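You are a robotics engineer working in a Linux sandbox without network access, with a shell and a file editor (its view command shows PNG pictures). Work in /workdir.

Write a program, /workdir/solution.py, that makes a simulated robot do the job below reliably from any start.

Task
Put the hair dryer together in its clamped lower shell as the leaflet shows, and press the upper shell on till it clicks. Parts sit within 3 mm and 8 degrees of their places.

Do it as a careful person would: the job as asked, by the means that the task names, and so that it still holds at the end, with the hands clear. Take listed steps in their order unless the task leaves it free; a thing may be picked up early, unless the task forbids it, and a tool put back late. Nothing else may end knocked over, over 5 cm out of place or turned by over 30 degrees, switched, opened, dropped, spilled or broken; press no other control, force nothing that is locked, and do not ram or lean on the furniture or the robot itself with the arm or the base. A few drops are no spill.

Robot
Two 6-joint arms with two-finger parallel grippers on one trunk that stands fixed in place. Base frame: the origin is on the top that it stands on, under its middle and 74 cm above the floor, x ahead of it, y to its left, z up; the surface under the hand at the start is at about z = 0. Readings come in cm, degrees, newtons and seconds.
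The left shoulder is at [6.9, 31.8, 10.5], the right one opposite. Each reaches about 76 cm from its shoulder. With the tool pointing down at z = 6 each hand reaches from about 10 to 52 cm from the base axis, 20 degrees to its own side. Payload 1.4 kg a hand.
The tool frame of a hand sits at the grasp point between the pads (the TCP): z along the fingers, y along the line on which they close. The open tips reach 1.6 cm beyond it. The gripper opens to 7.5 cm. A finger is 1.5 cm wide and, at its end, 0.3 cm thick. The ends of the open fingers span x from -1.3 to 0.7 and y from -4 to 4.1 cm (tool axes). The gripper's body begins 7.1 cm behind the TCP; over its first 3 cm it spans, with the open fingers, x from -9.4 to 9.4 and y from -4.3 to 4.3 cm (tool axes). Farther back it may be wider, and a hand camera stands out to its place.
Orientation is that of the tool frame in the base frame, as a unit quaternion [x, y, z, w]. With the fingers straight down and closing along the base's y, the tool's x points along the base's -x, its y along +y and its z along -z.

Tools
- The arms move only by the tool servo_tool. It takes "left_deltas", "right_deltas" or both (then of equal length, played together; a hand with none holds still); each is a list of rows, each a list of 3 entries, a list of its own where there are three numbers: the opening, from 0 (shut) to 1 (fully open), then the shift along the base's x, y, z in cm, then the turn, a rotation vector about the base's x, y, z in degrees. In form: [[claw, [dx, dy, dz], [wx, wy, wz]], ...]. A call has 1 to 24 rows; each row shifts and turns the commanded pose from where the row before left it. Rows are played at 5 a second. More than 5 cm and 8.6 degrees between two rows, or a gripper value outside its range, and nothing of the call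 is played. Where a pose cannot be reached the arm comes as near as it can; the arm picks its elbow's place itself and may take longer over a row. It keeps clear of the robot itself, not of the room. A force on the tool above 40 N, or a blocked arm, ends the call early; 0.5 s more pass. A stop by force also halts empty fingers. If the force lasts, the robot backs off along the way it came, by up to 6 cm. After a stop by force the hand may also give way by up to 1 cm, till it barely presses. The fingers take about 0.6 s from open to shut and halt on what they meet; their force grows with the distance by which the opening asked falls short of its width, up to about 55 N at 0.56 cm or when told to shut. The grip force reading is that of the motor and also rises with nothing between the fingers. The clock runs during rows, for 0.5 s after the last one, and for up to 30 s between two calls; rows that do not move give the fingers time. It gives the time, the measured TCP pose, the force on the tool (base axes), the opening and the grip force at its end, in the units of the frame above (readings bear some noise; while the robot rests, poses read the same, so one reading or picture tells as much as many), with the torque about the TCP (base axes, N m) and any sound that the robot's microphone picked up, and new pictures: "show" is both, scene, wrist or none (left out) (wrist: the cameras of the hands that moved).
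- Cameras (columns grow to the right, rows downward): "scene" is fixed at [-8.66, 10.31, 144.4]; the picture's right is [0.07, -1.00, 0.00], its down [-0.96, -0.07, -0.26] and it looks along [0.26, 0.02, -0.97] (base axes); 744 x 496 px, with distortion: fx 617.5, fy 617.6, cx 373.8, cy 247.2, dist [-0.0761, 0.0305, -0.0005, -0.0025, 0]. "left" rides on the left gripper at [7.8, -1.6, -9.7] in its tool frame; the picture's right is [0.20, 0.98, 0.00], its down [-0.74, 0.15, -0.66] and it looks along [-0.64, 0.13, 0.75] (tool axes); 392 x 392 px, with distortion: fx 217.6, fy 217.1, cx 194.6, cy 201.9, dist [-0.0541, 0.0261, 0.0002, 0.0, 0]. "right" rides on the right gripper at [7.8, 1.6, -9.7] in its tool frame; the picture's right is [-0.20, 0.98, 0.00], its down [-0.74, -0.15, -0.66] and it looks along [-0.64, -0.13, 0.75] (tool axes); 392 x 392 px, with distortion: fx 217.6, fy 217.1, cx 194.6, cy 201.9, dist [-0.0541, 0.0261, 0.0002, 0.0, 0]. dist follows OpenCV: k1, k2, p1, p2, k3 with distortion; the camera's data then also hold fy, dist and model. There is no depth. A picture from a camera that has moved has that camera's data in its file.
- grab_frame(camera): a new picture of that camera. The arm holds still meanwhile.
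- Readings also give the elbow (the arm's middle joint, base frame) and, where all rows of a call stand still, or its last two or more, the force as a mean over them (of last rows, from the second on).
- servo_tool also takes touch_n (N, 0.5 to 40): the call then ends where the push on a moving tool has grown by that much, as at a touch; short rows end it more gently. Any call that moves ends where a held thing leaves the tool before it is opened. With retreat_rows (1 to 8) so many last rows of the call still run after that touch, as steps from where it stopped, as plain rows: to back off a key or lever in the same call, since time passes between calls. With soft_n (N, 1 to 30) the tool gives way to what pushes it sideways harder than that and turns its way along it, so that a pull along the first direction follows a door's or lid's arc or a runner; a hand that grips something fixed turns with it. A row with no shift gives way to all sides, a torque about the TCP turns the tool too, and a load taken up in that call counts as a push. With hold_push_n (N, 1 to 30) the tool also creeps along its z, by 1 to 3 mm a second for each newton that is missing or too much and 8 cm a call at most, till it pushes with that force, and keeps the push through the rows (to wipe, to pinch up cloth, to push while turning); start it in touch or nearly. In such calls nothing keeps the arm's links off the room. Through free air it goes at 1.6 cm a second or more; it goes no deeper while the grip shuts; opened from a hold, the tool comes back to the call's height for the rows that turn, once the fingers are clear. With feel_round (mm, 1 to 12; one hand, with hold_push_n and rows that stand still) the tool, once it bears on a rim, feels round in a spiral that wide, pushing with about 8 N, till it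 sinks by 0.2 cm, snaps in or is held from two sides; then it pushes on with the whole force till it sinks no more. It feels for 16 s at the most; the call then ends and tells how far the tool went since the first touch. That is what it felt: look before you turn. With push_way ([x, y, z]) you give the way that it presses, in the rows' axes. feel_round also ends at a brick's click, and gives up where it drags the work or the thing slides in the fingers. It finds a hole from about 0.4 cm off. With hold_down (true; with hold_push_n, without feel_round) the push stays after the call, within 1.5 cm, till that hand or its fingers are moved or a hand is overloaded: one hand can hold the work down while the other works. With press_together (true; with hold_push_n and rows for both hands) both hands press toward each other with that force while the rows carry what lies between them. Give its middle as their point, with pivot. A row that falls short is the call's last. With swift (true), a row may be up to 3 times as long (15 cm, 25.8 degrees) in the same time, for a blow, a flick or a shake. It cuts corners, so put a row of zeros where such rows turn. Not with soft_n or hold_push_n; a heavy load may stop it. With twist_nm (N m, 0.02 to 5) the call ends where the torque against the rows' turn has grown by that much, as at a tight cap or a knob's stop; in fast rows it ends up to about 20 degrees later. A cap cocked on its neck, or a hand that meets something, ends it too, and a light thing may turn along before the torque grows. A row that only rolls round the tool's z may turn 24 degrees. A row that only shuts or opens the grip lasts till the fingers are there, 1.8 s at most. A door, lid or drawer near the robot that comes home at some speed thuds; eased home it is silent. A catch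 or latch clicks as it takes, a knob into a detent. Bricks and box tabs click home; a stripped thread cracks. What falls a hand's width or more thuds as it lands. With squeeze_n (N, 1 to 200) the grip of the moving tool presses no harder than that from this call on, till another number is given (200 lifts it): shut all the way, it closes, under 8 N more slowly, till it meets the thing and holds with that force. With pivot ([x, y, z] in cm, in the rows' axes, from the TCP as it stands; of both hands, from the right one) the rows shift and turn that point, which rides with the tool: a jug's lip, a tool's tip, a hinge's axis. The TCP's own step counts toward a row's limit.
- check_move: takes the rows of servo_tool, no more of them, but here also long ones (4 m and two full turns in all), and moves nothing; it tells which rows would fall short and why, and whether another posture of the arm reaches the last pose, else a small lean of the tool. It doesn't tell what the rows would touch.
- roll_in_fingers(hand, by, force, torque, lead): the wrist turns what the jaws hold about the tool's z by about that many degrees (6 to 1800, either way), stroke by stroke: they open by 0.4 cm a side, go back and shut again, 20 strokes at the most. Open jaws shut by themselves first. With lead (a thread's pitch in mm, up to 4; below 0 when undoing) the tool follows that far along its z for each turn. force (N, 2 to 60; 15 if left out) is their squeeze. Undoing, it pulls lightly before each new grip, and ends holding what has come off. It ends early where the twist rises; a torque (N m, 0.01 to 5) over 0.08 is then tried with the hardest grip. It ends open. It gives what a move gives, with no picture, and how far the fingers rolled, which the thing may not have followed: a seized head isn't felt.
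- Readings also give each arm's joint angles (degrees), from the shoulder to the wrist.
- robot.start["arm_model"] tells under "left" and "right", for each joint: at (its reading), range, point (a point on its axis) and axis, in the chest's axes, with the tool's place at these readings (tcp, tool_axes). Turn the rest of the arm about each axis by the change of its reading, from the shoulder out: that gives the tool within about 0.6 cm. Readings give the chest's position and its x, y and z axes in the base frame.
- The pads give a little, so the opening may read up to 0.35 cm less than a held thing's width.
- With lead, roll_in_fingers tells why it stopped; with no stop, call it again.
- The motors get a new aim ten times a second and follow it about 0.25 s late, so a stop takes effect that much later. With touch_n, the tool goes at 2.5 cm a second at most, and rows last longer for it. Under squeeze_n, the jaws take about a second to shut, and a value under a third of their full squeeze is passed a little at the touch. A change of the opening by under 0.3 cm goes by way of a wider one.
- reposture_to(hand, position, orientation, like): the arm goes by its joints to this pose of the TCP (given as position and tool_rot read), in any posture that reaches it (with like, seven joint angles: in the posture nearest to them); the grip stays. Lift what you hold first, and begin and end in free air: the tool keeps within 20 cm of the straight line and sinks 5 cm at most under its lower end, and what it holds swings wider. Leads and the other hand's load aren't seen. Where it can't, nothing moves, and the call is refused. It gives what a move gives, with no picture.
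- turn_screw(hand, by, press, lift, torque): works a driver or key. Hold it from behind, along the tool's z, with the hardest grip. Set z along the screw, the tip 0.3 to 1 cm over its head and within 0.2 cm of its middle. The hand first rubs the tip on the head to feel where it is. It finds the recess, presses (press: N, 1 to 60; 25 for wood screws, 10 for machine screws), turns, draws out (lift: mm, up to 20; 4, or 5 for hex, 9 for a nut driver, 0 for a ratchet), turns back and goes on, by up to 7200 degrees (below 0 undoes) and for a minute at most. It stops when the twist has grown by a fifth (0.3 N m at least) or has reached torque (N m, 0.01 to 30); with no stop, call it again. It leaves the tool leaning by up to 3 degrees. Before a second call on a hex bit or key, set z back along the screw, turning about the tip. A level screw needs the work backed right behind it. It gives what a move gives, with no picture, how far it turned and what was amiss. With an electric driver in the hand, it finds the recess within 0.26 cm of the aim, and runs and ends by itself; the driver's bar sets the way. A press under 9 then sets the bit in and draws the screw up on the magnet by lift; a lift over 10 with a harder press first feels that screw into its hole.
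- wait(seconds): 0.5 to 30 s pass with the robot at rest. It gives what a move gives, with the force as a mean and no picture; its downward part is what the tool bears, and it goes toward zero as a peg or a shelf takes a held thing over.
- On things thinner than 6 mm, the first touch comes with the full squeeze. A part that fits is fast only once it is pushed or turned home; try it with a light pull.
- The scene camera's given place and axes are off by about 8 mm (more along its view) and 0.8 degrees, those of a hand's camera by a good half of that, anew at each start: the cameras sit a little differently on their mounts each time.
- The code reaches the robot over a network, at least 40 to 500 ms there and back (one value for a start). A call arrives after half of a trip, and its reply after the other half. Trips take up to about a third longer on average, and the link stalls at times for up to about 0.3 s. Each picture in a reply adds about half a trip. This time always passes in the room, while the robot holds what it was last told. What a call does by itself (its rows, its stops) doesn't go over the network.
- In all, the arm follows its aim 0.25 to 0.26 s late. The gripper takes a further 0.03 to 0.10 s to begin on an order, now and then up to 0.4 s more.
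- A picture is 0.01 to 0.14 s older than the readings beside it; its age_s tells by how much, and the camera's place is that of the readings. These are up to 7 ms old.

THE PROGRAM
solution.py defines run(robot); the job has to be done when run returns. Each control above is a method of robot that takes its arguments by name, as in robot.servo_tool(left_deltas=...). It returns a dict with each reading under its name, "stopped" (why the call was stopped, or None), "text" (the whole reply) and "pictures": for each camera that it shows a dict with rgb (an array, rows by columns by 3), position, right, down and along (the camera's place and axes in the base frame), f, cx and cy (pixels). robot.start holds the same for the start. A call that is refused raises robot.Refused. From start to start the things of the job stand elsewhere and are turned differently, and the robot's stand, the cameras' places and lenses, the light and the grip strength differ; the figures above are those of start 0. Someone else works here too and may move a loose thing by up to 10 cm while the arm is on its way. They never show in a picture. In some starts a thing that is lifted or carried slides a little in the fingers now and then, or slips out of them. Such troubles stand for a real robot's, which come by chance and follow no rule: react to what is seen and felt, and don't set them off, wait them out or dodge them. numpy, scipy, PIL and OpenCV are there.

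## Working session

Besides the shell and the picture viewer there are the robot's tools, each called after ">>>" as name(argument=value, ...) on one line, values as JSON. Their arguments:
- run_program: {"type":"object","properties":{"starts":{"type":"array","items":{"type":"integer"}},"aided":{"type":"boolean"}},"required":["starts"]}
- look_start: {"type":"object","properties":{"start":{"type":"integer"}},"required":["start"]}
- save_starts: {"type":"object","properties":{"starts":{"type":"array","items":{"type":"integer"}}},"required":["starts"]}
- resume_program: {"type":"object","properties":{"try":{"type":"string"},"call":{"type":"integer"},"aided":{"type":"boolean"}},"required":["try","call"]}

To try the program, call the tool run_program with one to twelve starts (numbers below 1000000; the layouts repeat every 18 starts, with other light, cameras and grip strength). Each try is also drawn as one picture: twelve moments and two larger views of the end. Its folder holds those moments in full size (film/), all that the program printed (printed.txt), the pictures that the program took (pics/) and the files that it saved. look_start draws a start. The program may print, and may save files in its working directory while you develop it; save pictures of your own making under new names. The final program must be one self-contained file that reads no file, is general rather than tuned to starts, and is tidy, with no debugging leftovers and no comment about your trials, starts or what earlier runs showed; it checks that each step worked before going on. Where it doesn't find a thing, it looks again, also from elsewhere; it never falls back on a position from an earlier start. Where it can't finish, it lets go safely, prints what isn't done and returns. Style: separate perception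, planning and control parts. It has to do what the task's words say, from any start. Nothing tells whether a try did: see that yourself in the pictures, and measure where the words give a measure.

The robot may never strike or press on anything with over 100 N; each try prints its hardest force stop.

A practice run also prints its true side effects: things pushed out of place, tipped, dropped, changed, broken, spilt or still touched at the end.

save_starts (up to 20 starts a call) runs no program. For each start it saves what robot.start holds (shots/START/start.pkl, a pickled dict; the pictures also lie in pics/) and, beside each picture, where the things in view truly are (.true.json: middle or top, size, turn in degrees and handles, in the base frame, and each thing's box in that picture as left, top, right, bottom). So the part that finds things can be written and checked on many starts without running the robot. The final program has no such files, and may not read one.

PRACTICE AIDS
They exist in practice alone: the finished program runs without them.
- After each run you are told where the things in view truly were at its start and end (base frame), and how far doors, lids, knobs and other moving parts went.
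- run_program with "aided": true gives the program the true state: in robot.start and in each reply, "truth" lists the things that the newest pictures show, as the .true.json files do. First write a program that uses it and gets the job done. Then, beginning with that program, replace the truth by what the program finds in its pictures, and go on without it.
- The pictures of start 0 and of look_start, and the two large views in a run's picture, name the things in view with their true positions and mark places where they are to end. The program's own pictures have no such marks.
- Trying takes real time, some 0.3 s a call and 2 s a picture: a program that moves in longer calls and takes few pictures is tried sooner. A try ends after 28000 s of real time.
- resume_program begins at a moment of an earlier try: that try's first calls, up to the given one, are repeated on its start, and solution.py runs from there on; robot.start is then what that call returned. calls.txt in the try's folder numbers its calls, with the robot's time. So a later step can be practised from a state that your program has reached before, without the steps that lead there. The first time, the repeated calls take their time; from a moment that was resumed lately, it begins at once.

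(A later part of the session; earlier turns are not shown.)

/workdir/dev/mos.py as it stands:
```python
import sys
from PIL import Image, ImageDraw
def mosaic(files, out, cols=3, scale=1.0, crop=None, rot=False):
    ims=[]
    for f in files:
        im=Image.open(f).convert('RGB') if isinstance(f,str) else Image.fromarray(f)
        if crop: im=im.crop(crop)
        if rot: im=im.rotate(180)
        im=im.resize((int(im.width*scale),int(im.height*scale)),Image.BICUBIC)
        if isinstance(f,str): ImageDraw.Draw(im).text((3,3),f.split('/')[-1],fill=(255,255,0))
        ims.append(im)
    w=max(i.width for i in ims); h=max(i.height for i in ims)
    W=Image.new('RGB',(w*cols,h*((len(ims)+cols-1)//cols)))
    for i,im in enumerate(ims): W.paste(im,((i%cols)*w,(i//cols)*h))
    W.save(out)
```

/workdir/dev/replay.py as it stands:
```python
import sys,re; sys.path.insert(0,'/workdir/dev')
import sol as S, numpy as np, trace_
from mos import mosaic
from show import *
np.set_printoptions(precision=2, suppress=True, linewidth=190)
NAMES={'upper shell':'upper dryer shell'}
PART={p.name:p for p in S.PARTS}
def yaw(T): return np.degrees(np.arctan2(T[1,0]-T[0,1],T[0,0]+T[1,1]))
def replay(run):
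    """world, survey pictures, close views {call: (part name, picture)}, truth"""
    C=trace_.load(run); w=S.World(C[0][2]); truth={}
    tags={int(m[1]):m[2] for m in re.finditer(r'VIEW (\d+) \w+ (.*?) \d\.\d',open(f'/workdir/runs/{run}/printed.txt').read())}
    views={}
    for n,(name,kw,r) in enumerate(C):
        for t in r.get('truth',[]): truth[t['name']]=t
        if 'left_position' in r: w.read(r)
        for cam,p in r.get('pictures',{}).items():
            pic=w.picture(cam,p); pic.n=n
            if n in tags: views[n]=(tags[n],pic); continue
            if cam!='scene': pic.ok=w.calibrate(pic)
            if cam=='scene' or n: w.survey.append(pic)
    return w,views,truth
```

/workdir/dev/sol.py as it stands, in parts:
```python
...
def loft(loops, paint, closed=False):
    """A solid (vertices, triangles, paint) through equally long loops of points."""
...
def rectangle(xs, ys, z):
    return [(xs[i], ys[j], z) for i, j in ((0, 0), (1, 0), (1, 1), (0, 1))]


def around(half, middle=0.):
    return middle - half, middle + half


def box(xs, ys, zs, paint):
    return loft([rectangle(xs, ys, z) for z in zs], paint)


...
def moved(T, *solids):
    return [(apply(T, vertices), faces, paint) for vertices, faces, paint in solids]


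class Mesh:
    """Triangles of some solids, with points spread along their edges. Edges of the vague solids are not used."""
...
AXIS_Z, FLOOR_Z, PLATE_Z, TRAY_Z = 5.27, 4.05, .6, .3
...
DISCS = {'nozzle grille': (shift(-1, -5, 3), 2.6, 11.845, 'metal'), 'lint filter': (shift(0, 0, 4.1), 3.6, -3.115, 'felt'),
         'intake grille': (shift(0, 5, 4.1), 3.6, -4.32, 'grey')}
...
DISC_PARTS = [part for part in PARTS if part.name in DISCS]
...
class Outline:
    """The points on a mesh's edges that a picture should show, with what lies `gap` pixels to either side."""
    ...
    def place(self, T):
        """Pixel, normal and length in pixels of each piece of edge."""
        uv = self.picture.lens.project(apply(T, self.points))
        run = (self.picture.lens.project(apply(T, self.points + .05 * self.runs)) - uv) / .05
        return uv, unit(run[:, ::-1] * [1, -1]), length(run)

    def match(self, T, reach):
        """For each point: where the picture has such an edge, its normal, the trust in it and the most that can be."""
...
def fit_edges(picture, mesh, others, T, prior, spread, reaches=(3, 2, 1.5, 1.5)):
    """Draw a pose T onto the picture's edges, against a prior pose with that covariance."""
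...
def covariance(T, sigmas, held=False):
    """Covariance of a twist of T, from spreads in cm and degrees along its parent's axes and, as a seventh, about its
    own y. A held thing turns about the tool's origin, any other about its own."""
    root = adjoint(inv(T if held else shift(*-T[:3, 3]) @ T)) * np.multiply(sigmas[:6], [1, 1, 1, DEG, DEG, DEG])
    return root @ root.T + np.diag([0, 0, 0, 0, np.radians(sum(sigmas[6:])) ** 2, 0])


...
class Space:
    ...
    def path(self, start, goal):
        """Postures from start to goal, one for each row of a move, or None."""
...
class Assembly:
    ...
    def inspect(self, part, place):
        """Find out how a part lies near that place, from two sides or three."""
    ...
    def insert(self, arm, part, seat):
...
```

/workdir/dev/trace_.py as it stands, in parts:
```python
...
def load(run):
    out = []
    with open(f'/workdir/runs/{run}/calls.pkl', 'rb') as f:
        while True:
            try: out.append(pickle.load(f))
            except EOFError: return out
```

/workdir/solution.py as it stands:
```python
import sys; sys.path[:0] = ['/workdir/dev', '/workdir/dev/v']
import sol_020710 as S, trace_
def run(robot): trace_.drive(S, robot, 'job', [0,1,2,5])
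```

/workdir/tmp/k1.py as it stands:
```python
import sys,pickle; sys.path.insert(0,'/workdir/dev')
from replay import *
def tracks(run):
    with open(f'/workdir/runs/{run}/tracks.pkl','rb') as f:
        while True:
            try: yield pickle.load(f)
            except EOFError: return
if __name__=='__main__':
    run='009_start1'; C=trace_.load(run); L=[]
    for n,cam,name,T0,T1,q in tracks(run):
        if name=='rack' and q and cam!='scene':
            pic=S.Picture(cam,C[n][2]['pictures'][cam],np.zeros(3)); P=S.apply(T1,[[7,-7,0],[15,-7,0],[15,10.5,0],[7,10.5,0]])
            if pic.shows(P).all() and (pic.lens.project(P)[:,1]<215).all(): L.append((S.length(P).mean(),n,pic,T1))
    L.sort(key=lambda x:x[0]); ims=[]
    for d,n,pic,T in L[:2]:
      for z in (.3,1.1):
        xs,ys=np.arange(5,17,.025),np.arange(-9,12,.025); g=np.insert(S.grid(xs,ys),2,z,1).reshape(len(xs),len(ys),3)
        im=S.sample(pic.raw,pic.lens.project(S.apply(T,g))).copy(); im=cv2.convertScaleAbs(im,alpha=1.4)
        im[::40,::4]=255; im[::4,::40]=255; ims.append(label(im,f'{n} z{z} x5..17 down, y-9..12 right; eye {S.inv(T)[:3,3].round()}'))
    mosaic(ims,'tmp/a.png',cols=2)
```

View /workdir/tmp/a.png

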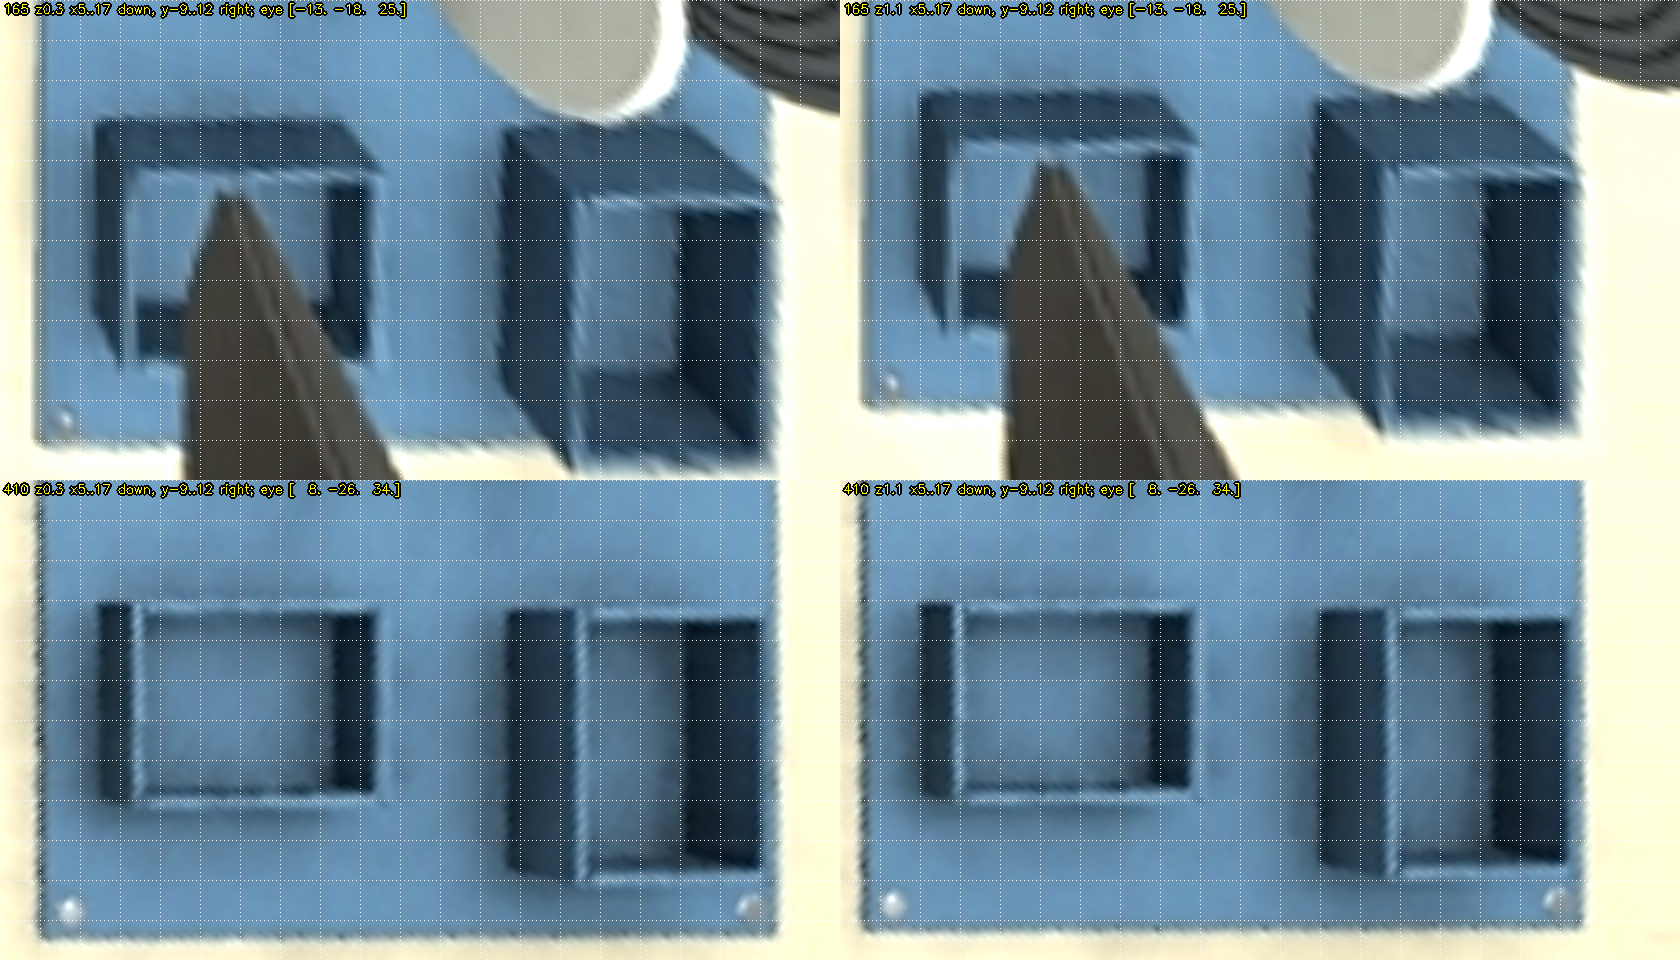

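```bash
cd /workdir && cat > tmp/b2.py <<'E'
import sys,pickle,time,inspect; sys.path.insert(0,'dev'); sys.path.insert(0,'tmp')
from replay import *
from sol import *
from k1 import tracks
def frame(xs,ys,top,w=.25): return loft([rectangle((xs[0]+d,xs[1]-d),(ys[0]+d,ys[1]-d),z) for d,z in ((w,TRAY_Z),(w,top),(0,top),(0,TRAY_Z))],'blue',True)
def make(x0=-5.5,x1=16.3,y0=-8.03,y1=10.5,hx=10.5,hy=-3.5,ha=2.47,hb=3.03,hz=1.7,fx=11.5,fy=5.9,fa=3.27,fb=2.35,fz=2.6,z1=2.1,z2=2.97,t=.59):
    b=[((x0,x1),(y0,y1),(0,TRAY_Z)),(around(2.47,-1),around(t,-5),(TRAY_Z,z1)),*((around(3.27),around(t,y),(TRAY_Z,z2)) for y in (0,5))]
    return Mesh([box(*l,'blue') for l in b]+[frame(around(ha,hx),around(hb,hy),hz),frame(around(fa,fx),around(fb,fy),fz)]+[s for p in DISC_PARTS for s in moved(DISCS[p.name][0],*p.mesh.solids)])
F=pickle.load(open('tmp/fits.pkl','rb')); TH={t.name:t for t in S.PARTS+[S.RACK,S.LEAFLET,S.LOWER_SHELL]}
def others(oth): return [(TH[m].mesh if isinstance(m,str) else m,X) for m,X in oth if m not in DISCS]
for starts in eval(sys.argv[1]):
    p={k:v.default for k,v in inspect.signature(make).parameters.items()}; m=make(**p); D=[]; rng=np.random.default_rng(0)
    for s,pic,T,sp,f,oth in sorted([x for x in F['rack'] if x[0] in starts],key=lambda x:-x[4].size)[:12]:
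        o=others(oth); sp=covariance(T,[.3,.3,.3,1,1,1]); g=fit_edges(pic,m,o,f.T,f.T,sp,(5,4,3,2,1.5,1.5))
        if g: D.append((pic,g.T,sp,o))
    def score(p):
        m=make(**p); v=[]
        for pic,T,sp,o in D:
            g=fit_edges(pic,m,o,T,T,sp,(2,1.5)); ol=Outline(pic,m,g.T,o,1.1,2500); goal,nrm,trust,due=ol.match(g.T,3)
            miss=((goal-ol.place(g.T)[0])*nrm).sum(1); v.append((trust*(np.exp(-miss**2/.6)+.3*np.exp(-miss**2/6))).sum()/due.sum())
        return np.mean(v)
    best=score(p); print(starts,len(D),'start %.3f'%best)
    for step in (.15,.05):
        for k in p:
            for sg in (1,-1):
                mv=0
                while True:
                    q=dict(p); q[k]+=sg*step; v=score(q)
                    if v>best+.0005: best,p,mv=v,q,1
                    else: break
                if mv: break
    print('  %.3f'%best,' '.join('%s=%.2f'%x for x in p.items()),flush=True)
E
export OMP_NUM_THREADS=1; time (timeout 550 python tmp/b2.py "[(0,5),(3,)]" > tmp/o1.txt 2>&1 & timeout 550 python tmp/b2.py "[(11,13),(8,9)]" > tmp/o2.txt 2>&1; wait); cat tmp/o1.txt tmp/o2.txt
```

```text
(0, 5) 12 start 0.981
  1.037 x0=-5.50 x1=16.45 y0=-7.98 y1=10.45 hx=10.45 hy=-3.50 ha=2.42 hb=3.03 hz=1.70 fx=11.40 fy=5.90 fa=3.22 fb=2.35 fz=2.25 z1=1.80 z2=3.02 t=0.59
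Traceback (most recent call last):
  File "/workdir/tmp/b2.py", line 14, in <module>
    o=others(oth); sp=covariance(T,[.3,.3,.3,1,1,1]); g=fit_edges(pic,m,o,f.T,f.T,sp,(5,4,3,2,1.5,1.5))
                                                        ~~~~~~~~~^^^^^^^^^^^^^^^^^^^^^^^^^^^^^^^^^^^^^^
  File "/workdir/dev/sol.py", line 784, in fit_edges
    goal, normal, trust, due = outline.match(T, reach)
                               ~~~~~~~~~~~~~^^^^^^^^^^
  File "/workdir/dev/sol.py", line 697, in match
    painted = np.minimum(self.picture.palette[self.paint] * self.light[..., None], 255)
                         ~~~~~~~~~~~~~~~~~~~~^^^^^^^^^^^^
IndexError: index 17 is out of bounds for axis 0 with size 17
(11, 13) 12 start 0.929
  1.024 x0=-5.50 x1=16.50 y0=-7.98 y1=10.45 hx=10.50 hy=-3.50 ha=2.42 hb=3.03 hz=1.65 fx=11.50 fy=5.95 fa=3.27 fb=2.35 fz=2.15 z1=1.80 z2=2.22 t=0.59
Traceback (most recent call last):
  File "/workdir/tmp/b2.py", line 14, in <module>
    o=others(oth); sp=covariance(T,[.3,.3,.3,1,1,1]); g=fit_edges(pic,m,o,f.T,f.T,sp,(5,4,3,2,1.5,1.5))
                                                        ~~~~~~~~~^^^^^^^^^^^^^^^^^^^^^^^^^^^^^^^^^^^^^^
  File "/workdir/dev/sol.py", line 784, in fit_edges
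    goal, normal, trust, due = outline.match(T, reach)
                               ~~~~~~~~~~~~~^^^^^^^^^^
  File "/workdir/dev/sol.py", line 697, in match
    painted = np.minimum(self.picture.palette[self.paint] * self.light[..., None], 255)
                         ~~~~~~~~~~~~~~~~~~~~^^^^^^^^^^^^
IndexError: index 17 is out of bounds for axis 0 with size 17
real	0m50.771s
user	1m32.174s
sys	0m0.929s
```

```bash
cd /workdir && wc -l src/*.py && cat build.sh && cat src/10_geometry.py src/20_shapes.py
```

```text
  203 src/10_geometry.py
  315 src/20_shapes.py
  423 src/30_vision.py
  353 src/40_world.py
  294 src/50_planning.py
  103 src/60_arm.py
  249 src/70_job.py
 1940 total
#!/bin/bash
# ./build.sh [driver]: concatenates src into dev/sol.py; solution.py is the plain program, or a dev wrapper around it
cd /workdir && cat src/*.py > dev/sol.py
if [ -z "$1" ]; then cp dev/sol.py solution.py; else
 n=sol_$(date +%H%M%S); mkdir -p dev/v; cp dev/sol.py dev/v/$n.py
 printf "import sys; sys.path[:0] = ['/workdir/dev', '/workdir/dev/v']\nimport $n as S, trace_\ndef run(robot): trace_.drive(S, robot, '$1', ${2:-None})\n" > solution.py
fi
"""Assemble a hair dryer in its clamped lower shell with two light arms.

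Perception  finds the workplace and the parts by fitting shape models to the pictures. One Kalman filter holds
            their poses together with the errors of the arms and cameras.
Planning    chooses views, grips (by way of the table where one grip will not do) and clear paths.
Control     moves the arms, checks each grip and each fit, and tries again where one fails.

Lengths are in cm, angles in degrees, poses are 4 x 4 matrices. The dryer's frame has its origin on the table under
the crossing of barrel and handle, y toward the nozzle and x away from the handle. A fitted part has the same axes.
"""
from contextlib import contextmanager, suppress
from dataclasses import dataclass, field
from functools import cached_property, partial
from itertools import product

import cv2
import numpy as np
from scipy.ndimage import distance_transform_edt
from scipy.spatial import ConvexHull
from scipy.spatial.transform import Rotation

# ======================================================================================================================
# Geometry
# ======================================================================================================================

DEG = np.pi / 180


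def turn(axis, degrees):
    angle = np.radians(degrees)
    T = np.tile(np.eye(4), np.shape(angle) + (1, 1))
    i, j = (axis + 1) % 3, (axis + 2) % 3
    T[..., i, i] = T[..., j, j] = np.cos(angle)
    T[..., j, i], T[..., i, j] = np.sin(angle), -np.sin(angle)
    return T


rx, ry, rz = (partial(turn, axis) for axis in range(3))


def shift(x=0., y=0., z=0.):
    xyz = np.stack(np.broadcast_arrays(x, y, z), -1)
    T = np.tile(np.eye(4), xyz.shape[:-1] + (1, 1))
    T[..., :3, 3] = xyz
    return T


def pose(rotation, position):
    T = shift(*np.moveaxis(np.asarray(position, float), -1, 0))
    T[..., :3, :3] = rotation.as_matrix()
    return T


inv = np.linalg.inv


def apply(T, points):
    offset = T[..., None, :3, 3] if T.ndim > 2 else T[:3, 3]
    return np.asarray(points, float) @ T[..., :3, :3].swapaxes(-1, -2) + offset


def length(v):
    return np.sqrt(np.square(v).sum(-1))


def unit(v):
    return v / (length(v)[..., None] + 1e-12)


def twist(x):
    """Pose from a shift and a rotation vector in radians."""
    return pose(Rotation.from_rotvec(x[..., 3:]), x[..., :3])


def untwist(T):
    return np.concatenate([T[..., :3, 3], Rotation.from_matrix(T[..., :3, :3]).as_rotvec()], -1)


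def adjoint(T):
    """Takes a small twist in T's own frame to the same motion in its parent's."""
    R = T[:3, :3]
    return np.block([[R, np.cross(T[:3, 3], R.T).T], [0 * R, R]])


def difference(A, B):
    """Shift and turn (degrees) along the base's axes that take A to B."""
    rotation = Rotation.from_matrix(B[..., :3, :3] @ A[..., :3, :3].swapaxes(-1, -2))
    return np.concatenate([B[..., :3, 3] - A[..., :3, 3], rotation.as_rotvec(degrees=True)], -1)


def stepped(T, step):
    """The pose that differs from T by that shift and turn."""
    step = np.asarray(step, float)
    rotation = Rotation.from_rotvec(step[..., 3:], degrees=True) * Rotation.from_matrix(T[:3, :3])
    return pose(rotation, T[:3, 3] + step[..., :3])


def tilt_of(T):
    return np.degrees(np.arccos(np.clip(T[..., 2, 2], -1, 1)))


def upright(T, z):
    """The level pose at height z that is nearest to T."""
    return shift(T[0, 3], T[1, 3], z) @ rz(np.degrees(np.arctan2(T[1, 0] - T[0, 1], T[0, 0] + T[1, 1])))


def grid(*axes):
    return np.stack(np.meshgrid(*axes, indexing='ij'), -1).reshape(-1, len(axes)).astype(float)


# ======================================================================================================================
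# The robot
# ======================================================================================================================

HANDS = ('left', 'right')
BASE = {'left': np.array([6., 30., 10.5]), 'right': np.array([6., -30., 10.5])}
AXES = (2, 1, 1, 1, 0, 2)
LINKS = np.array([[2, 0, 0], [0, 0, 26.4], [24.5, 0, 6], [0, 0, -7.4], [0, 0, 0], [-4.4, 0, -16.63]])
LINK_MASSES = (0, 1.5, 1., .4, .4, .8)
JOINT_LOW = np.array([-148., -88., -66., -178., -88., -118.])
JOINT_HIGH = np.array([148., 118., 85., -2., 88., 118.])
DOWN = np.diag([-1., 1., -1., 1.])
FULL_OPENING = 7.5
TIP = 1.6

# Sections of a finger: z, back edge, front edge, inner face, outer face (the last two from the jaw's plane).
FINGER = np.array([[TIP, -.67, .6, 0, .256], [-1.14, -3.02, .635, .07, .716], [-3.42, -5.14, .665, .24, 1.635],
                   [-5.04, -7.19, .685, .345, 2.274], [-6.18, -9.5, .7, .42, 2.4]])

# Balls (x, y, z, radius) that cover the links, each in its link's frame, and the hand without its fingers.
LINK_BALLS = [np.array(balls, float) for balls in (
    [[0, 0, -6.5, 4.5], [1, 0, -1, 5]],
    [[0, 0, 6, 3.7], [0, 0, 11, 3.5], [0, 0, 16, 3.5], [0, 0, 21, 3.8], [0, 0, 26.4, 4.8]],
    [[3, 0, 5, 4.5], [9, 0, 6, 3.3], [14, 0, 6, 3.3], [19, 0, 6, 3.3], [24.5, 0, 6, 4]],
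    [[0, 0, -6, 3.8], [5, 0, -7.4, 4.2]])]
PALM_BALLS = np.array([[-4.4, 0, -14, 3.4], [-4.4, 0, -10.8, 3.6], [2, 0, -12.5, 1.5], [5, 0, -11.8, 1.5]]
                      + [[x, y, -7.9, 1.2] for x in (-8.5, -4.4, -.2) for y in (-3.5, 0, 3.5)])
CAMERA_BALL = {'left': [8.8, -1.8, -10.8, 2.4], 'right': [8.8, 1.8, -10.8, 2.4]}
ARM_BALL_COUNT = sum(map(len, LINK_BALLS))


def link_frames(hand, q):
    """Frames of the six links and of the tool for joint angles q."""
    T, frames = shift(*BASE[hand]), []
    for k, (axis, link) in enumerate(zip(AXES, LINKS)):
        frames.append(T @ turn(axis, q[..., k]))
        T = frames[-1] @ shift(*link)
    return frames + [T @ DOWN]


def tool_pose(hand, q):
    return link_frames(hand, q)[-1]


def joint_angles(hand, T):
    """Inverse kinematics; not a number where T is out of reach."""
    R = (T @ DOWN)[..., :3, :3]
    wrist = T[..., :3, 3] - R @ LINKS[5] - BASE[hand]
    swing = np.arctan2(wrist[..., 1], wrist[..., 0])
    M = rz(-swing / DEG)[..., :3, :3] @ R
    pitch = np.arctan2(M[..., 0, 2], M[..., 2, 2])
    out = length(wrist[..., :2]) - LINKS[3, 2] * np.sin(pitch) - LINKS[0, 0]
    up = wrist[..., 2] - LINKS[3, 2] * np.cos(pitch)
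    upper, lower = length(LINKS[1]), length(LINKS[2])
    cosine = (out ** 2 + up ** 2 - upper ** 2 - lower ** 2) / (2 * upper * lower)
    bend = np.arccos(np.where(abs(cosine) <= 1, cosine, np.nan))
    shoulder = np.arctan2(out, up) - np.arctan2(lower * np.sin(bend), upper + lower * cosine)
    elbow = bend - np.arctan2(LINKS[2, 0], LINKS[2, 2])
    side, roll = -np.arcsin(np.clip(M[..., 1, 2], -1, 1)), np.arctan2(M[..., 1, 0], M[..., 1, 1])
    return np.stack([swing, shoulder, elbow, pitch - shoulder - elbow, side, roll], -1) / DEG


def joint_room(q):
    """Degrees that are left to the nearest joint limit."""
    return np.nan_to_num(np.minimum(q - JOINT_LOW, JOINT_HIGH - q).min(-1), nan=-99.)


def gravity_torques(hand, q):
    frames = link_frames(hand, q)
    middles = np.array([apply(T, link / 2) for T, link in zip(frames, LINKS)])
    return np.array([np.cross(LINK_MASSES[k:] @ (middles[k:] - frames[k][:3, 3]), [0, 0, -.0981]) @ frames[k][:3, axis]
                     for k, axis in enumerate(AXES)])


def finger_balls(opening):
    balls = []
    for z in (1.45, 1., .45, -.2, -1.1, -2.2, -3.5, -5., -6.2):
        back, front, inner, outer = (np.interp(-z, -FINGER[:, 0], column) for column in FINGER.T[1:])
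        radius = (outer - inner) / 2
        for x in np.linspace(back + radius, front - radius, 3 if z > -3 else 4):
            balls += [[x, side * (opening / 2 + inner + radius), z, radius] for side in (-1, 1)]
    return np.array(balls)


def robot_balls(hand, q, opening, load=()):
    """Centres and radii of the balls that cover an arm, its hand and a load given in the tool's frame."""
    frames = link_frames(hand, q)
    tool = np.vstack([PALM_BALLS, CAMERA_BALL[hand], finger_balls(opening), *load])
    sets = list(zip(frames, LINK_BALLS)) + [(frames[-1], tool)]
    return (np.concatenate([apply(T, balls[:, :3]) for T, balls in sets], -2),
            np.concatenate([balls[:, 3] for _, balls in sets]))


# ======================================================================================================================
# Shapes
# ======================================================================================================================

# Tones that a pixel can have: mean and spread of its log brightness, log red/green and log green/blue, all against
# the table's.
TONES = {
    'table': ((-.1, 0, 0), (.26, .016, .019)), 'shadow': ((-.6, .005, .02), (.25, .025, .04)),
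    'cream': ((0, -.02, -.055), (.25, .015, .02)), 'pale': ((.05, -.03, -.105), (.25, .022, .025)),
    'grey': ((-.6, -.055, -.125), (.28, .035, .04)), 'dark': ((-1.35, -.06, -.155), (.4, .06, .08)),
    'blue': ((-.62, -.31, -.325), (.35, .07, .05)), 'tan': ((-.82, .085, .16), (.42, .04, .075)),
    'teal': ((-.72, -.7, -.155), (.42, .21, .06)), 'red': ((-.95, .81, -.02), (.42, .23, .09)),
    'yellow': ((-.6, .145, .87), (.42, .06, .3)), 'amber': ((-.68, .49, .59), (.4, .09, .19)),
    'orange': ((-1., .68, .32), (.5, .16, .16))}

# Paints of the models: colour in full light and the tones that it shows.
PAINTS = {
    'table': ((188, 184, 156), ('table', 'shadow')), 'cream': ((205, 203, 182), ('cream', 'pale')),
    'felt': ((170, 172, 165), ('pale', 'grey', 'cream')),
    'paper': ((215, 215, 200), ('pale',)), 'print': ((95, 115, 125), ('blue', 'grey', 'dark', 'orange', 'amber', 'tan')),
    'metal': ((135, 135, 135), ('grey', 'pale', 'dark')), 'grey': ((85, 85, 85), ('dark', 'grey')),
    'dark': ((62, 62, 62), ('dark',)), 'black': ((42, 42, 42), ('dark', 'grey')), 'blue': ((75, 112, 140), ('blue',)),
    'tan': ((165, 145, 95), ('tan', 'dark')), 'wire': ((75, 72, 65), ('tan', 'dark', 'grey')),
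    'hollow': ((95, 90, 78), ('tan', 'dark', 'grey', 'shadow', 'orange')),
    'teal': ((50, 135, 135), ('teal',)), 'red': ((165, 45, 40), ('red',)), 'yellow': ((200, 165, 40), ('yellow',)),
    'amber': ((205, 110, 35), ('amber',)), 'orange': ((180, 75, 35), ('orange', 'amber'))}
PAINT = {name: k for k, name in enumerate(PAINTS)}
PAINT_RGB = np.array([rgb for rgb, _ in PAINTS.values()], float)
PAINT_TONES = np.array([[tone in tones for tone in TONES] for _, tones in PAINTS.values()], np.float32)


def loft(loops, paint, closed=False):
    """A solid (vertices, triangles, paint) through equally long loops of points."""
    loops = np.asarray(loops, float)
    count, size = loops.shape[:2]
    at = np.arange(count * size).reshape(count, size)
    a, b = (at, np.roll(at, -1, 0)) if closed else (at[:-1], at[1:])
    a1, b1 = np.roll(a, -1, 1), np.roll(b, -1, 1)
    faces = [np.stack([a, a1, b1], -1).reshape(-1, 3), np.stack([a, b1, b], -1).reshape(-1, 3)]
    if not closed:
        cap = np.array([face for k in range(size // 2 - 1)
                        for face in ([k, k + 1, size - 2 - k], [k, size - 2 - k, size - 1 - k])])
        faces += [at[0][cap[:, ::-1]], at[-1][cap]]
    vertices, faces = loops.reshape(-1, 3), np.concatenate(faces)
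    return vertices, faces if np.linalg.det(vertices[faces]).sum() > 0 else faces[:, ::-1], PAINT[paint]


def rectangle(xs, ys, z):
    return [(xs[i], ys[j], z) for i, j in ((0, 0), (1, 0), (1, 1), (0, 1))]


def around(half, middle=0.):
    return middle - half, middle + half


def box(xs, ys, zs, paint):
    return loft([rectangle(xs, ys, z) for z in zs], paint)


def rod(profile, paint, sides=24):
    """Solid of revolution about y; the profile holds (y, radius)."""
    a = np.arange(sides) * 2 * np.pi / sides
    return loft([np.c_[r * np.cos(a), np.full(sides, y), r * np.sin(a)] for y, r in profile], paint)


def tube(profile, wall, paint, arc=(0, 360), sides=14):
    """Wall of revolution about y; the profile holds (y, outer radius)."""
    loop = np.array([(y, r - wall) for y, r in profile] + profile[::-1])
    full = arc == (0, 360)
    angles = np.radians(np.linspace(*arc, sides + (not full), endpoint=not full))
    return loft([np.c_[loop[:, 1] * np.cos(a), loop[:, 0], loop[:, 1] * np.sin(a)] for a in angles], paint, full)


def moved(T, *solids):
    return [(apply(T, vertices), faces, paint) for vertices, faces, paint in solids]


class Mesh:
    """Triangles of some solids, with points spread along their edges. Edges of the vague solids are not used."""

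    def __init__(self, solids, vague=(), spacing=.25):
        self.solids = list(solids) + list(vague)
        starts = np.cumsum([0] + [len(vertices) for vertices, _, _ in self.solids])
        self.vertices = np.concatenate([vertices for vertices, _, _ in self.solids])
        self.faces = np.concatenate([faces + k for (_, faces, _), k in zip(self.solids, starts)])
        self.paints = np.concatenate([np.full(len(faces), paint) for _, faces, paint in self.solids])
        a, b, c = self.vertices[self.faces].swapaxes(0, 1)
        self.normals = unit(np.cross(b - a, c - a))
        self.middle = (self.vertices.min(0) + self.vertices.max(0)) / 2
        self.radius = length(self.vertices - self.middle).max()

        halves = np.sort(np.stack([self.faces, np.roll(self.faces, -1, 1)], -1).reshape(-1, 2))
        order = np.lexsort(halves.T)
        ends, sides = halves[order[::2]], (order // 3).reshape(-1, 2)
        bend = (self.normals[sides[:, 0]] * self.normals[sides[:, 1]]).sum(1)
        start, run = self.vertices[ends[:, 0]], self.vertices[ends[:, 1]] - self.vertices[ends[:, 0]]
        used = (bend < .9999) & (ends[:, 0] < starts[len(solids)]) & (length(run) > .3 * spacing)
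        count = np.where(used, np.ceil(length(run) / spacing), 0).astype(int)
        edge = np.repeat(np.arange(len(ends)), count)
        share = (np.arange(len(edge)) - (np.cumsum(count) - count)[edge] + .5) / count[edge]
        self.points = start[edge] + run[edge] * share[:, None]
        self.runs = run[edge] / count[edge, None]
        self.sides, self.sharp = sides[edge], bend[edge] < .8


@dataclass
class Block:
    """A box, or a cylinder along y, that a hand has to keep out of."""
    T: np.ndarray
    half: np.ndarray
    round: bool = False

    def placed(self, T):
        return Block(T @ self.T, self.half, self.round)

    def distance(self, points):
        p = abs(apply(inv(self.T), points))
        beyond = (np.stack([np.hypot(p[..., 0], p[..., 2]), p[..., 1]], -1) - self.half[:2] if self.round
                  else p - self.half)
        return length(np.maximum(beyond, 0)) + np.minimum(beyond.max(-1), 0)


def block(xs, ys, zs, round=False):
    limits = np.array([xs, ys, zs], float)
    return Block(shift(*limits.mean(1)), abs(limits[:, 1] - limits[:, 0]) / 2, round)


def drum(radius, ys, z=0.):
    return block(around(radius), ys, around(radius, z), True)


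@dataclass
class Pinch:
    """A way to hold a part: across `axis` through `middle`, the fingertips stopping one of `standoffs` short of it."""
    axis: str
    width: float
    standoffs: tuple
    middle: tuple = (0., 0., 0.)
    cost: float = 0.


@dataclass(eq=False)
class Thing:
    name: str
    mesh: Mesh
    blocks: list
    rests: list = field(default_factory=lambda: [shift()])   # the ways it can lie on the table, the usual one first
    seat: np.ndarray = None      # its place in the dryer
    entry: float = 0.            # how far above its place it first meets the lower shell
    pinches: tuple = ()
    reversible: bool = False     # it also fits turned by 180 degrees about z
    round: bool = False          # it also fits rolled about y
    clarity: float = .82         # how well its mesh agrees with a good picture of it

    def middle(self, T):
        return apply(T, self.mesh.middle)

    def misfit(self, T):
        """Distance and angle between a pose in the dryer's frame and the part's place."""
        off = inv(self.seat) @ T
        ways = (off, off @ rz(180))[:1 + self.reversible]
        cosine = max(way[1, 1] if self.round else (np.trace(way) - 2) / 2 for way in ways)
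        return length(off[:3, 3]), np.degrees(np.arccos(np.clip(cosine, -1, 1)))


def gripper_mesh(hand, opening):
    side = 1 if hand == 'left' else -1
    fingers = [loft([rectangle((back, front), (s * (opening / 2 + inner), s * (opening / 2 + outer)), z)
                     for z, back, front, inner, outer in FINGER], 'grey') for s in (-1, 1)]
    carriage = np.array([opening / 2 - 3.5, opening / 2 + 2.4])
    return Mesh(fingers, [box((-9.4, .9), around(4.3), (-10, -7.1), 'dark'),
                          box((-1.5, .7), side * carriage, (-7.2, -6.1), 'dark'),
                          box((-9.4, -6.5), -side * carriage, (-7.2, -6.1), 'dark')])


AXIS_Z, FLOOR_Z, PLATE_Z, TRAY_Z = 5.27, 4.05, .6, .3
BARREL = [(-5.01, 4.01), (2.3, 4.01), (4.95, 3.05), (6.5, 2.98), (11.1, 2.98)]
NOZZLE = [(11.1, 2.98), (12.5, 2.98)]
HANDLE_END, HANDLE_HALF, HANDLE_WALL = -16.63, 1.8, .255
POCKETS = {'cool-air button': (-5.62, .755, 1.162), 'heat switch': (-7.93, .755, 1.162),
           'speed switch': (-10.24, .755, 1.162), 'capacitor': (-12.76, .61, .957)}
CLAMPS = [limits for s in (-1, 1) for limits in (((-14.02, -12.09), (s * 1.89, s * 3.17), (PLATE_Z, 4.45)),
                                                 ((s * 2.85, s * 4.15), (8.29, 9.99), (PLATE_Z, 3.99)))]
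DISCS = {'nozzle grille': (shift(-1, -5, 3), 2.6, 11.845, 'metal'), 'lint filter': (shift(0, 0, 4.1), 3.6, -3.115, 'felt'),
         'intake grille': (shift(0, 5, 4.1), 3.6, -4.32, 'grey')}


def lower_shell():
    plate = (-17.55, 5.45), (-6.4, 13.6), (0, PLATE_Z)
    lower, inner = (180, 360), HANDLE_HALF - HANDLE_WALL
    ribs = [tube([(y - .1, r), (y + .1, r)], .33, 'metal', lower)
            for r, ys in ((3.65, (-4.7, -3.94, -3.5, -2.73, -2.195, 2.19)), (2.64, (5.345, 11.125, 11.47, 12.22)))
            for y in ys]
    solids = [box(*plate, 'blue'), *moved(shift(z=AXIS_Z), tube(BARREL, .35, 'black', lower), *ribs),
              box((HANDLE_END, -3.8), around(inner), (3.75, FLOOR_Z), 'black'),
              box((HANDLE_END, HANDLE_END + HANDLE_WALL), around(.645), (FLOOR_Z, 4.65), 'black'),
              *(box(*clamp, 'orange') for clamp in CLAMPS)]
    for s in (-1, 1):
        solids += [box((HANDLE_END, -3.9), (s * inner, s * HANDLE_HALF), (3.75, AXIS_Z), 'black'),
                   box((HANDLE_END, HANDLE_END + HANDLE_WALL), (s * .645, s * inner), (FLOOR_Z, AXIS_Z), 'black'),
                   box(around(.1, -15.62), (s * .7, s * inner), (FLOOR_Z, 5.19), 'metal')]
    for x, a, b in POCKETS.values():
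        solids.append(loft([rectangle(around(a + wall, x), around(b + wall), z)
                            for wall, z in ((0, FLOOR_Z), (0, 4.7), (.2, 4.7), (.2, FLOOR_Z))], 'metal', True))
    blocks = [block(*plate), block(around(4.01), (-5.01, 3.6), (1.3, AXIS_Z)), block(around(3.), (3.6, 12.45), (2.3, AXIS_Z)),
              block((HANDLE_END, -4), around(HANDLE_HALF), (3.75, AXIS_Z)), *(block(*clamp) for clamp in CLAMPS)]
    return Thing('lower shell', Mesh(solids, moved(shift(z=AXIS_Z), tube(NOZZLE, .35, 'metal', lower))), blocks)


def rack():
    boxes = [((-5.5, 15.3), (-8.03, 11.), (0, TRAY_Z)), (around(2.47, -1), around(.59, -5), (TRAY_Z, 2.1)),
             *((around(3.27), around(.59, y), (TRAY_Z, 2.97)) for y in (0, 5))]
    nests = [block((7, 14), (-6.5, 9.5), (TRAY_Z, 2.))]
    return Thing('rack', Mesh([box(*limits, 'blue') for limits in boxes]), [block(*limits) for limits in boxes] + nests)


def leaflet():
    """An A3 sheet that leans back from its lower edge, with the outlines of its ten pictures."""
    pictures = [[(1.5, 22.2), (6.6, 23.3), (8.5, 18), (3.2, 17)], [(9.8, 17.6), (17, 20.5), (17, 14.1), (10.8, 14.1)],
                [(17.5, 20), (22.8, 21.5), (24.6, 16.3), (19.2, 15.2)], [(27.4, 18.4), (33, 20.5), (33, 14.1), (28.5, 14.1)],
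                [(33.5, 20), (38.8, 21.5), (40.6, 16.3), (35.2, 15.2)], [(1, 1), (16.9, 1), (15, 10.7), (1, 10.7)],
                [(17.5, 7), (23, 9.5), (24.8, 3.5), (19.3, 2.2)], [(25.4, 8.8), (31, 10.4), (32.6, 5), (27.2, 3.7)],
                [(33.5, 2.4), (40.7, 2.4), (40.7, 10.8), (33.5, 10.8)]]
    sheet = (0, .3), around(21), (0, 29.7)
    prints = [loft([[(x, 21 - u, v) for u, v in corners] for x in (-.03, .02)], 'print') for corners in pictures]
    blocks = [block((0, 2), around(21), (0, 29.7)).placed(ry(27)), block((3, 19.3), around(21), (0, 5)),
              block((8, 14), around(21), (0, 15))]
    return Thing('leaflet', Mesh(moved(ry(27), box(*sheet, 'paper'), *prints), spacing=.6), blocks, clarity=.62)


def box_rests(low, high):
    """Lying on each of a box's faces, upright first."""
    corners = grid(*zip(low, high))
    return [shift(z=-apply(R, corners)[:, 2].min()) @ R for R in (rx(0), ry(90), ry(-90), rx(90), rx(-90), rx(180))]


def heater():
    fins = [solid for angle in (30, 90, 150) for solid in moved(ry(angle), box(around(2.6), around(2.7), around(.04), 'tan'))]
    turns = np.linspace(-3.5, 3.5, 85)
    angle = 2 * np.pi * turns - 1.57
    wire = [np.c_[(2.45 + out) * np.sin(angle), .689 * turns + along, (2.45 + out) * np.cos(angle)]
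            for out, along in ((.12, 0), (0, .12), (-.12, 0), (0, -.12))]
    rests = [shift(z=2.6) @ ry(roll) for roll in (0, 30)] + [shift(z=2.7) @ rx(90)]
    return Thing('heater coil', Mesh(fins + [loft(np.stack(wire, 1), 'wire')]), [drum(2.6, around(2.7))], rests,
                 shift(0, 8.235, AXIS_Z), 1.3, (Pinch('y', 5.4, (.7,)), Pinch('x', 5.2, (-.9,), cost=3)), round=True, clarity=.6)


def fan():
    mesh = Mesh([tube([(-2, 3.6), (2, 3.6)], .22, 'cream', sides=36), rod([(1.7, 1.35), (3.25, 1.35)], 'metal')],
                [rod([(-1.2, 3.1), (0, 3.1)], 'orange'), rod([(-1.85, 1.1), (1.7, 1.1)], 'orange'),
                 rod([(0, 3.2), (1.2, 3.2)], 'hollow'), tube([(-1.9, 3.37), (1.9, 3.37)], .03, 'hollow', sides=36)])
    return Thing('fan motor', mesh, [drum(3.6, around(2)), drum(1.35, (2, 3.4))],
                 [shift(z=3.6), shift(z=2) @ rx(90)], shift(z=AXIS_Z), 1.5, (Pinch('y', 4., (1.9,)),), round=True, clarity=.68)


def disc(name):
    _, radius, y, paint = DISCS[name]
    return Thing(name, Mesh([rod([(-.2, radius), (.2, radius)], paint, 36)]), [drum(radius, around(.2))],
                 [shift(z=.2) @ rx(90)], shift(0, y, AXIS_Z), 1.5, (Pinch('y', .4, (radius - 1.,)),), round=True)


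def switch(name, paint, round_knob=False):
    body, knob = (around(.7), around(1.1), around(.95)), (around(.35), around(.41), (.95, 2.15))
    cap = moved(rx(90), rod([(.95, .42), (2.15, .42)], paint, 16)) if round_knob else [box(*knob, paint)]
    return Thing(name, Mesh([box(*body, paint), *cap], spacing=.15), [block(*body), block(*knob)],
                 box_rests((-.7, -1.1, -.95), (.7, 1.1, 2.15))[:5], shift(POCKETS[name][0], 0, FLOOR_Z + .95), .65,
                 (Pinch('y', 2.2, (.35, -.3)), Pinch('x', 1.4, (-.3,), cost=.3)), reversible=True)


def capacitor():
    body = around(.55), around(.9), around(1.05)
    return Thing('capacitor', Mesh([box(*body, 'amber')], spacing=.15), [block(*body)],
                 box_rests(*np.transpose(body))[:5], shift(POCKETS['capacitor'][0], 0, FLOOR_Z + 1.05), .65,
                 (Pinch('y', 1.8, (.3, -.3)), Pinch('x', 1.1, (-.3,), cost=.3)), reversible=True)


def sleeve():
    flange = around(.25), around(1.1), around(1.2)
    stubs = moved(rz(-90), rod([(-2.65, .43), (-1.1, .61), (2.05, .61)], 'grey', 16))
    return Thing('cord sleeve', Mesh([box(*flange, 'grey'), *stubs], spacing=.15),
                 [block(*flange), drum(.6, (-2.65, 2.05)).placed(rz(-90))],
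                 [shift(z=1.2), shift(z=1.22) @ ry(17), shift(z=1.22) @ ry(-17)], shift(-16.05, 0, FLOOR_Z + 1.2), 1.2,
                 (Pinch('y', 2.2, (.2, -.4)),))


def upper_shell():
    upper, xs, slot, top = (0, 180), (-16.7, -3.9), (-11., -4.88), 1.5
    inside = (xs[0] + .3, xs[1] - .3), around(HANDLE_HALF - .3)
    handle = loft([rectangle(xs, around(HANDLE_HALF), 0), rectangle(xs, around(HANDLE_HALF), top),
                   rectangle(slot, around(.6), top), rectangle(slot, around(.6), top - .3),
                   rectangle(*inside, top - .3), rectangle(*inside, 0)], 'black', True)
    mesh = Mesh([tube(BARREL, .35, 'black', upper), handle, tube(NOZZLE, .35, 'metal', upper)], spacing=.35)
    return Thing('upper shell', mesh, [drum(4., (-5.01, 3.6)), drum(3., (3.6, 12.45)), block(xs, around(HANDLE_HALF), (0, top))],
                 [shift()], shift(z=AXIS_Z), 1.9,
                 (Pinch('y', 3.6, (0.,), (-7.5, 0, .35)), Pinch('y', 3.6, (0.,), (-11, 0, .35), .5),
                  Pinch('x', 5.96, (0.,), (0, 8, .35), 2)))


LOWER_SHELL, RACK, LEAFLET, UPPER_SHELL = lower_shell(), rack(), leaflet(), upper_shell()

# In the leaflet's order.
PARTS = [heater(), fan(), disc('nozzle grille'), disc('lint filter'), disc('intake grille'),
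         switch('cool-air button', 'teal', round_knob=True), switch('heat switch', 'red'), switch('speed switch', 'yellow'),
         capacitor(), sleeve(), UPPER_SHELL]

DISC_PARTS = [part for part in PARTS if part.name in DISCS]
FULL_RACK = Thing('rack', Mesh(RACK.mesh.solids + [solid for part in DISC_PARTS
                                                   for solid in moved(DISCS[part.name][0], *part.mesh.solids)]), [])

# What belongs to the robot's stand: the post of its head and the plates under its arms.
POST_BALLS = np.array([[0, 0, 2, 5.5], [0, 0, 7, 4.5]] + [[-.36 * z, 0, 10 + z, 2.8] for z in range(0, 50, 3)])
STAND = [block(around(5.5), around(5.5), (0, 10)), block((-12, 3.5), around(3.5), (0, 90)),
         *(block(around(4, base[0]), around(10.2, base[1]), (0, .6)) for base in BASE.values())]
```

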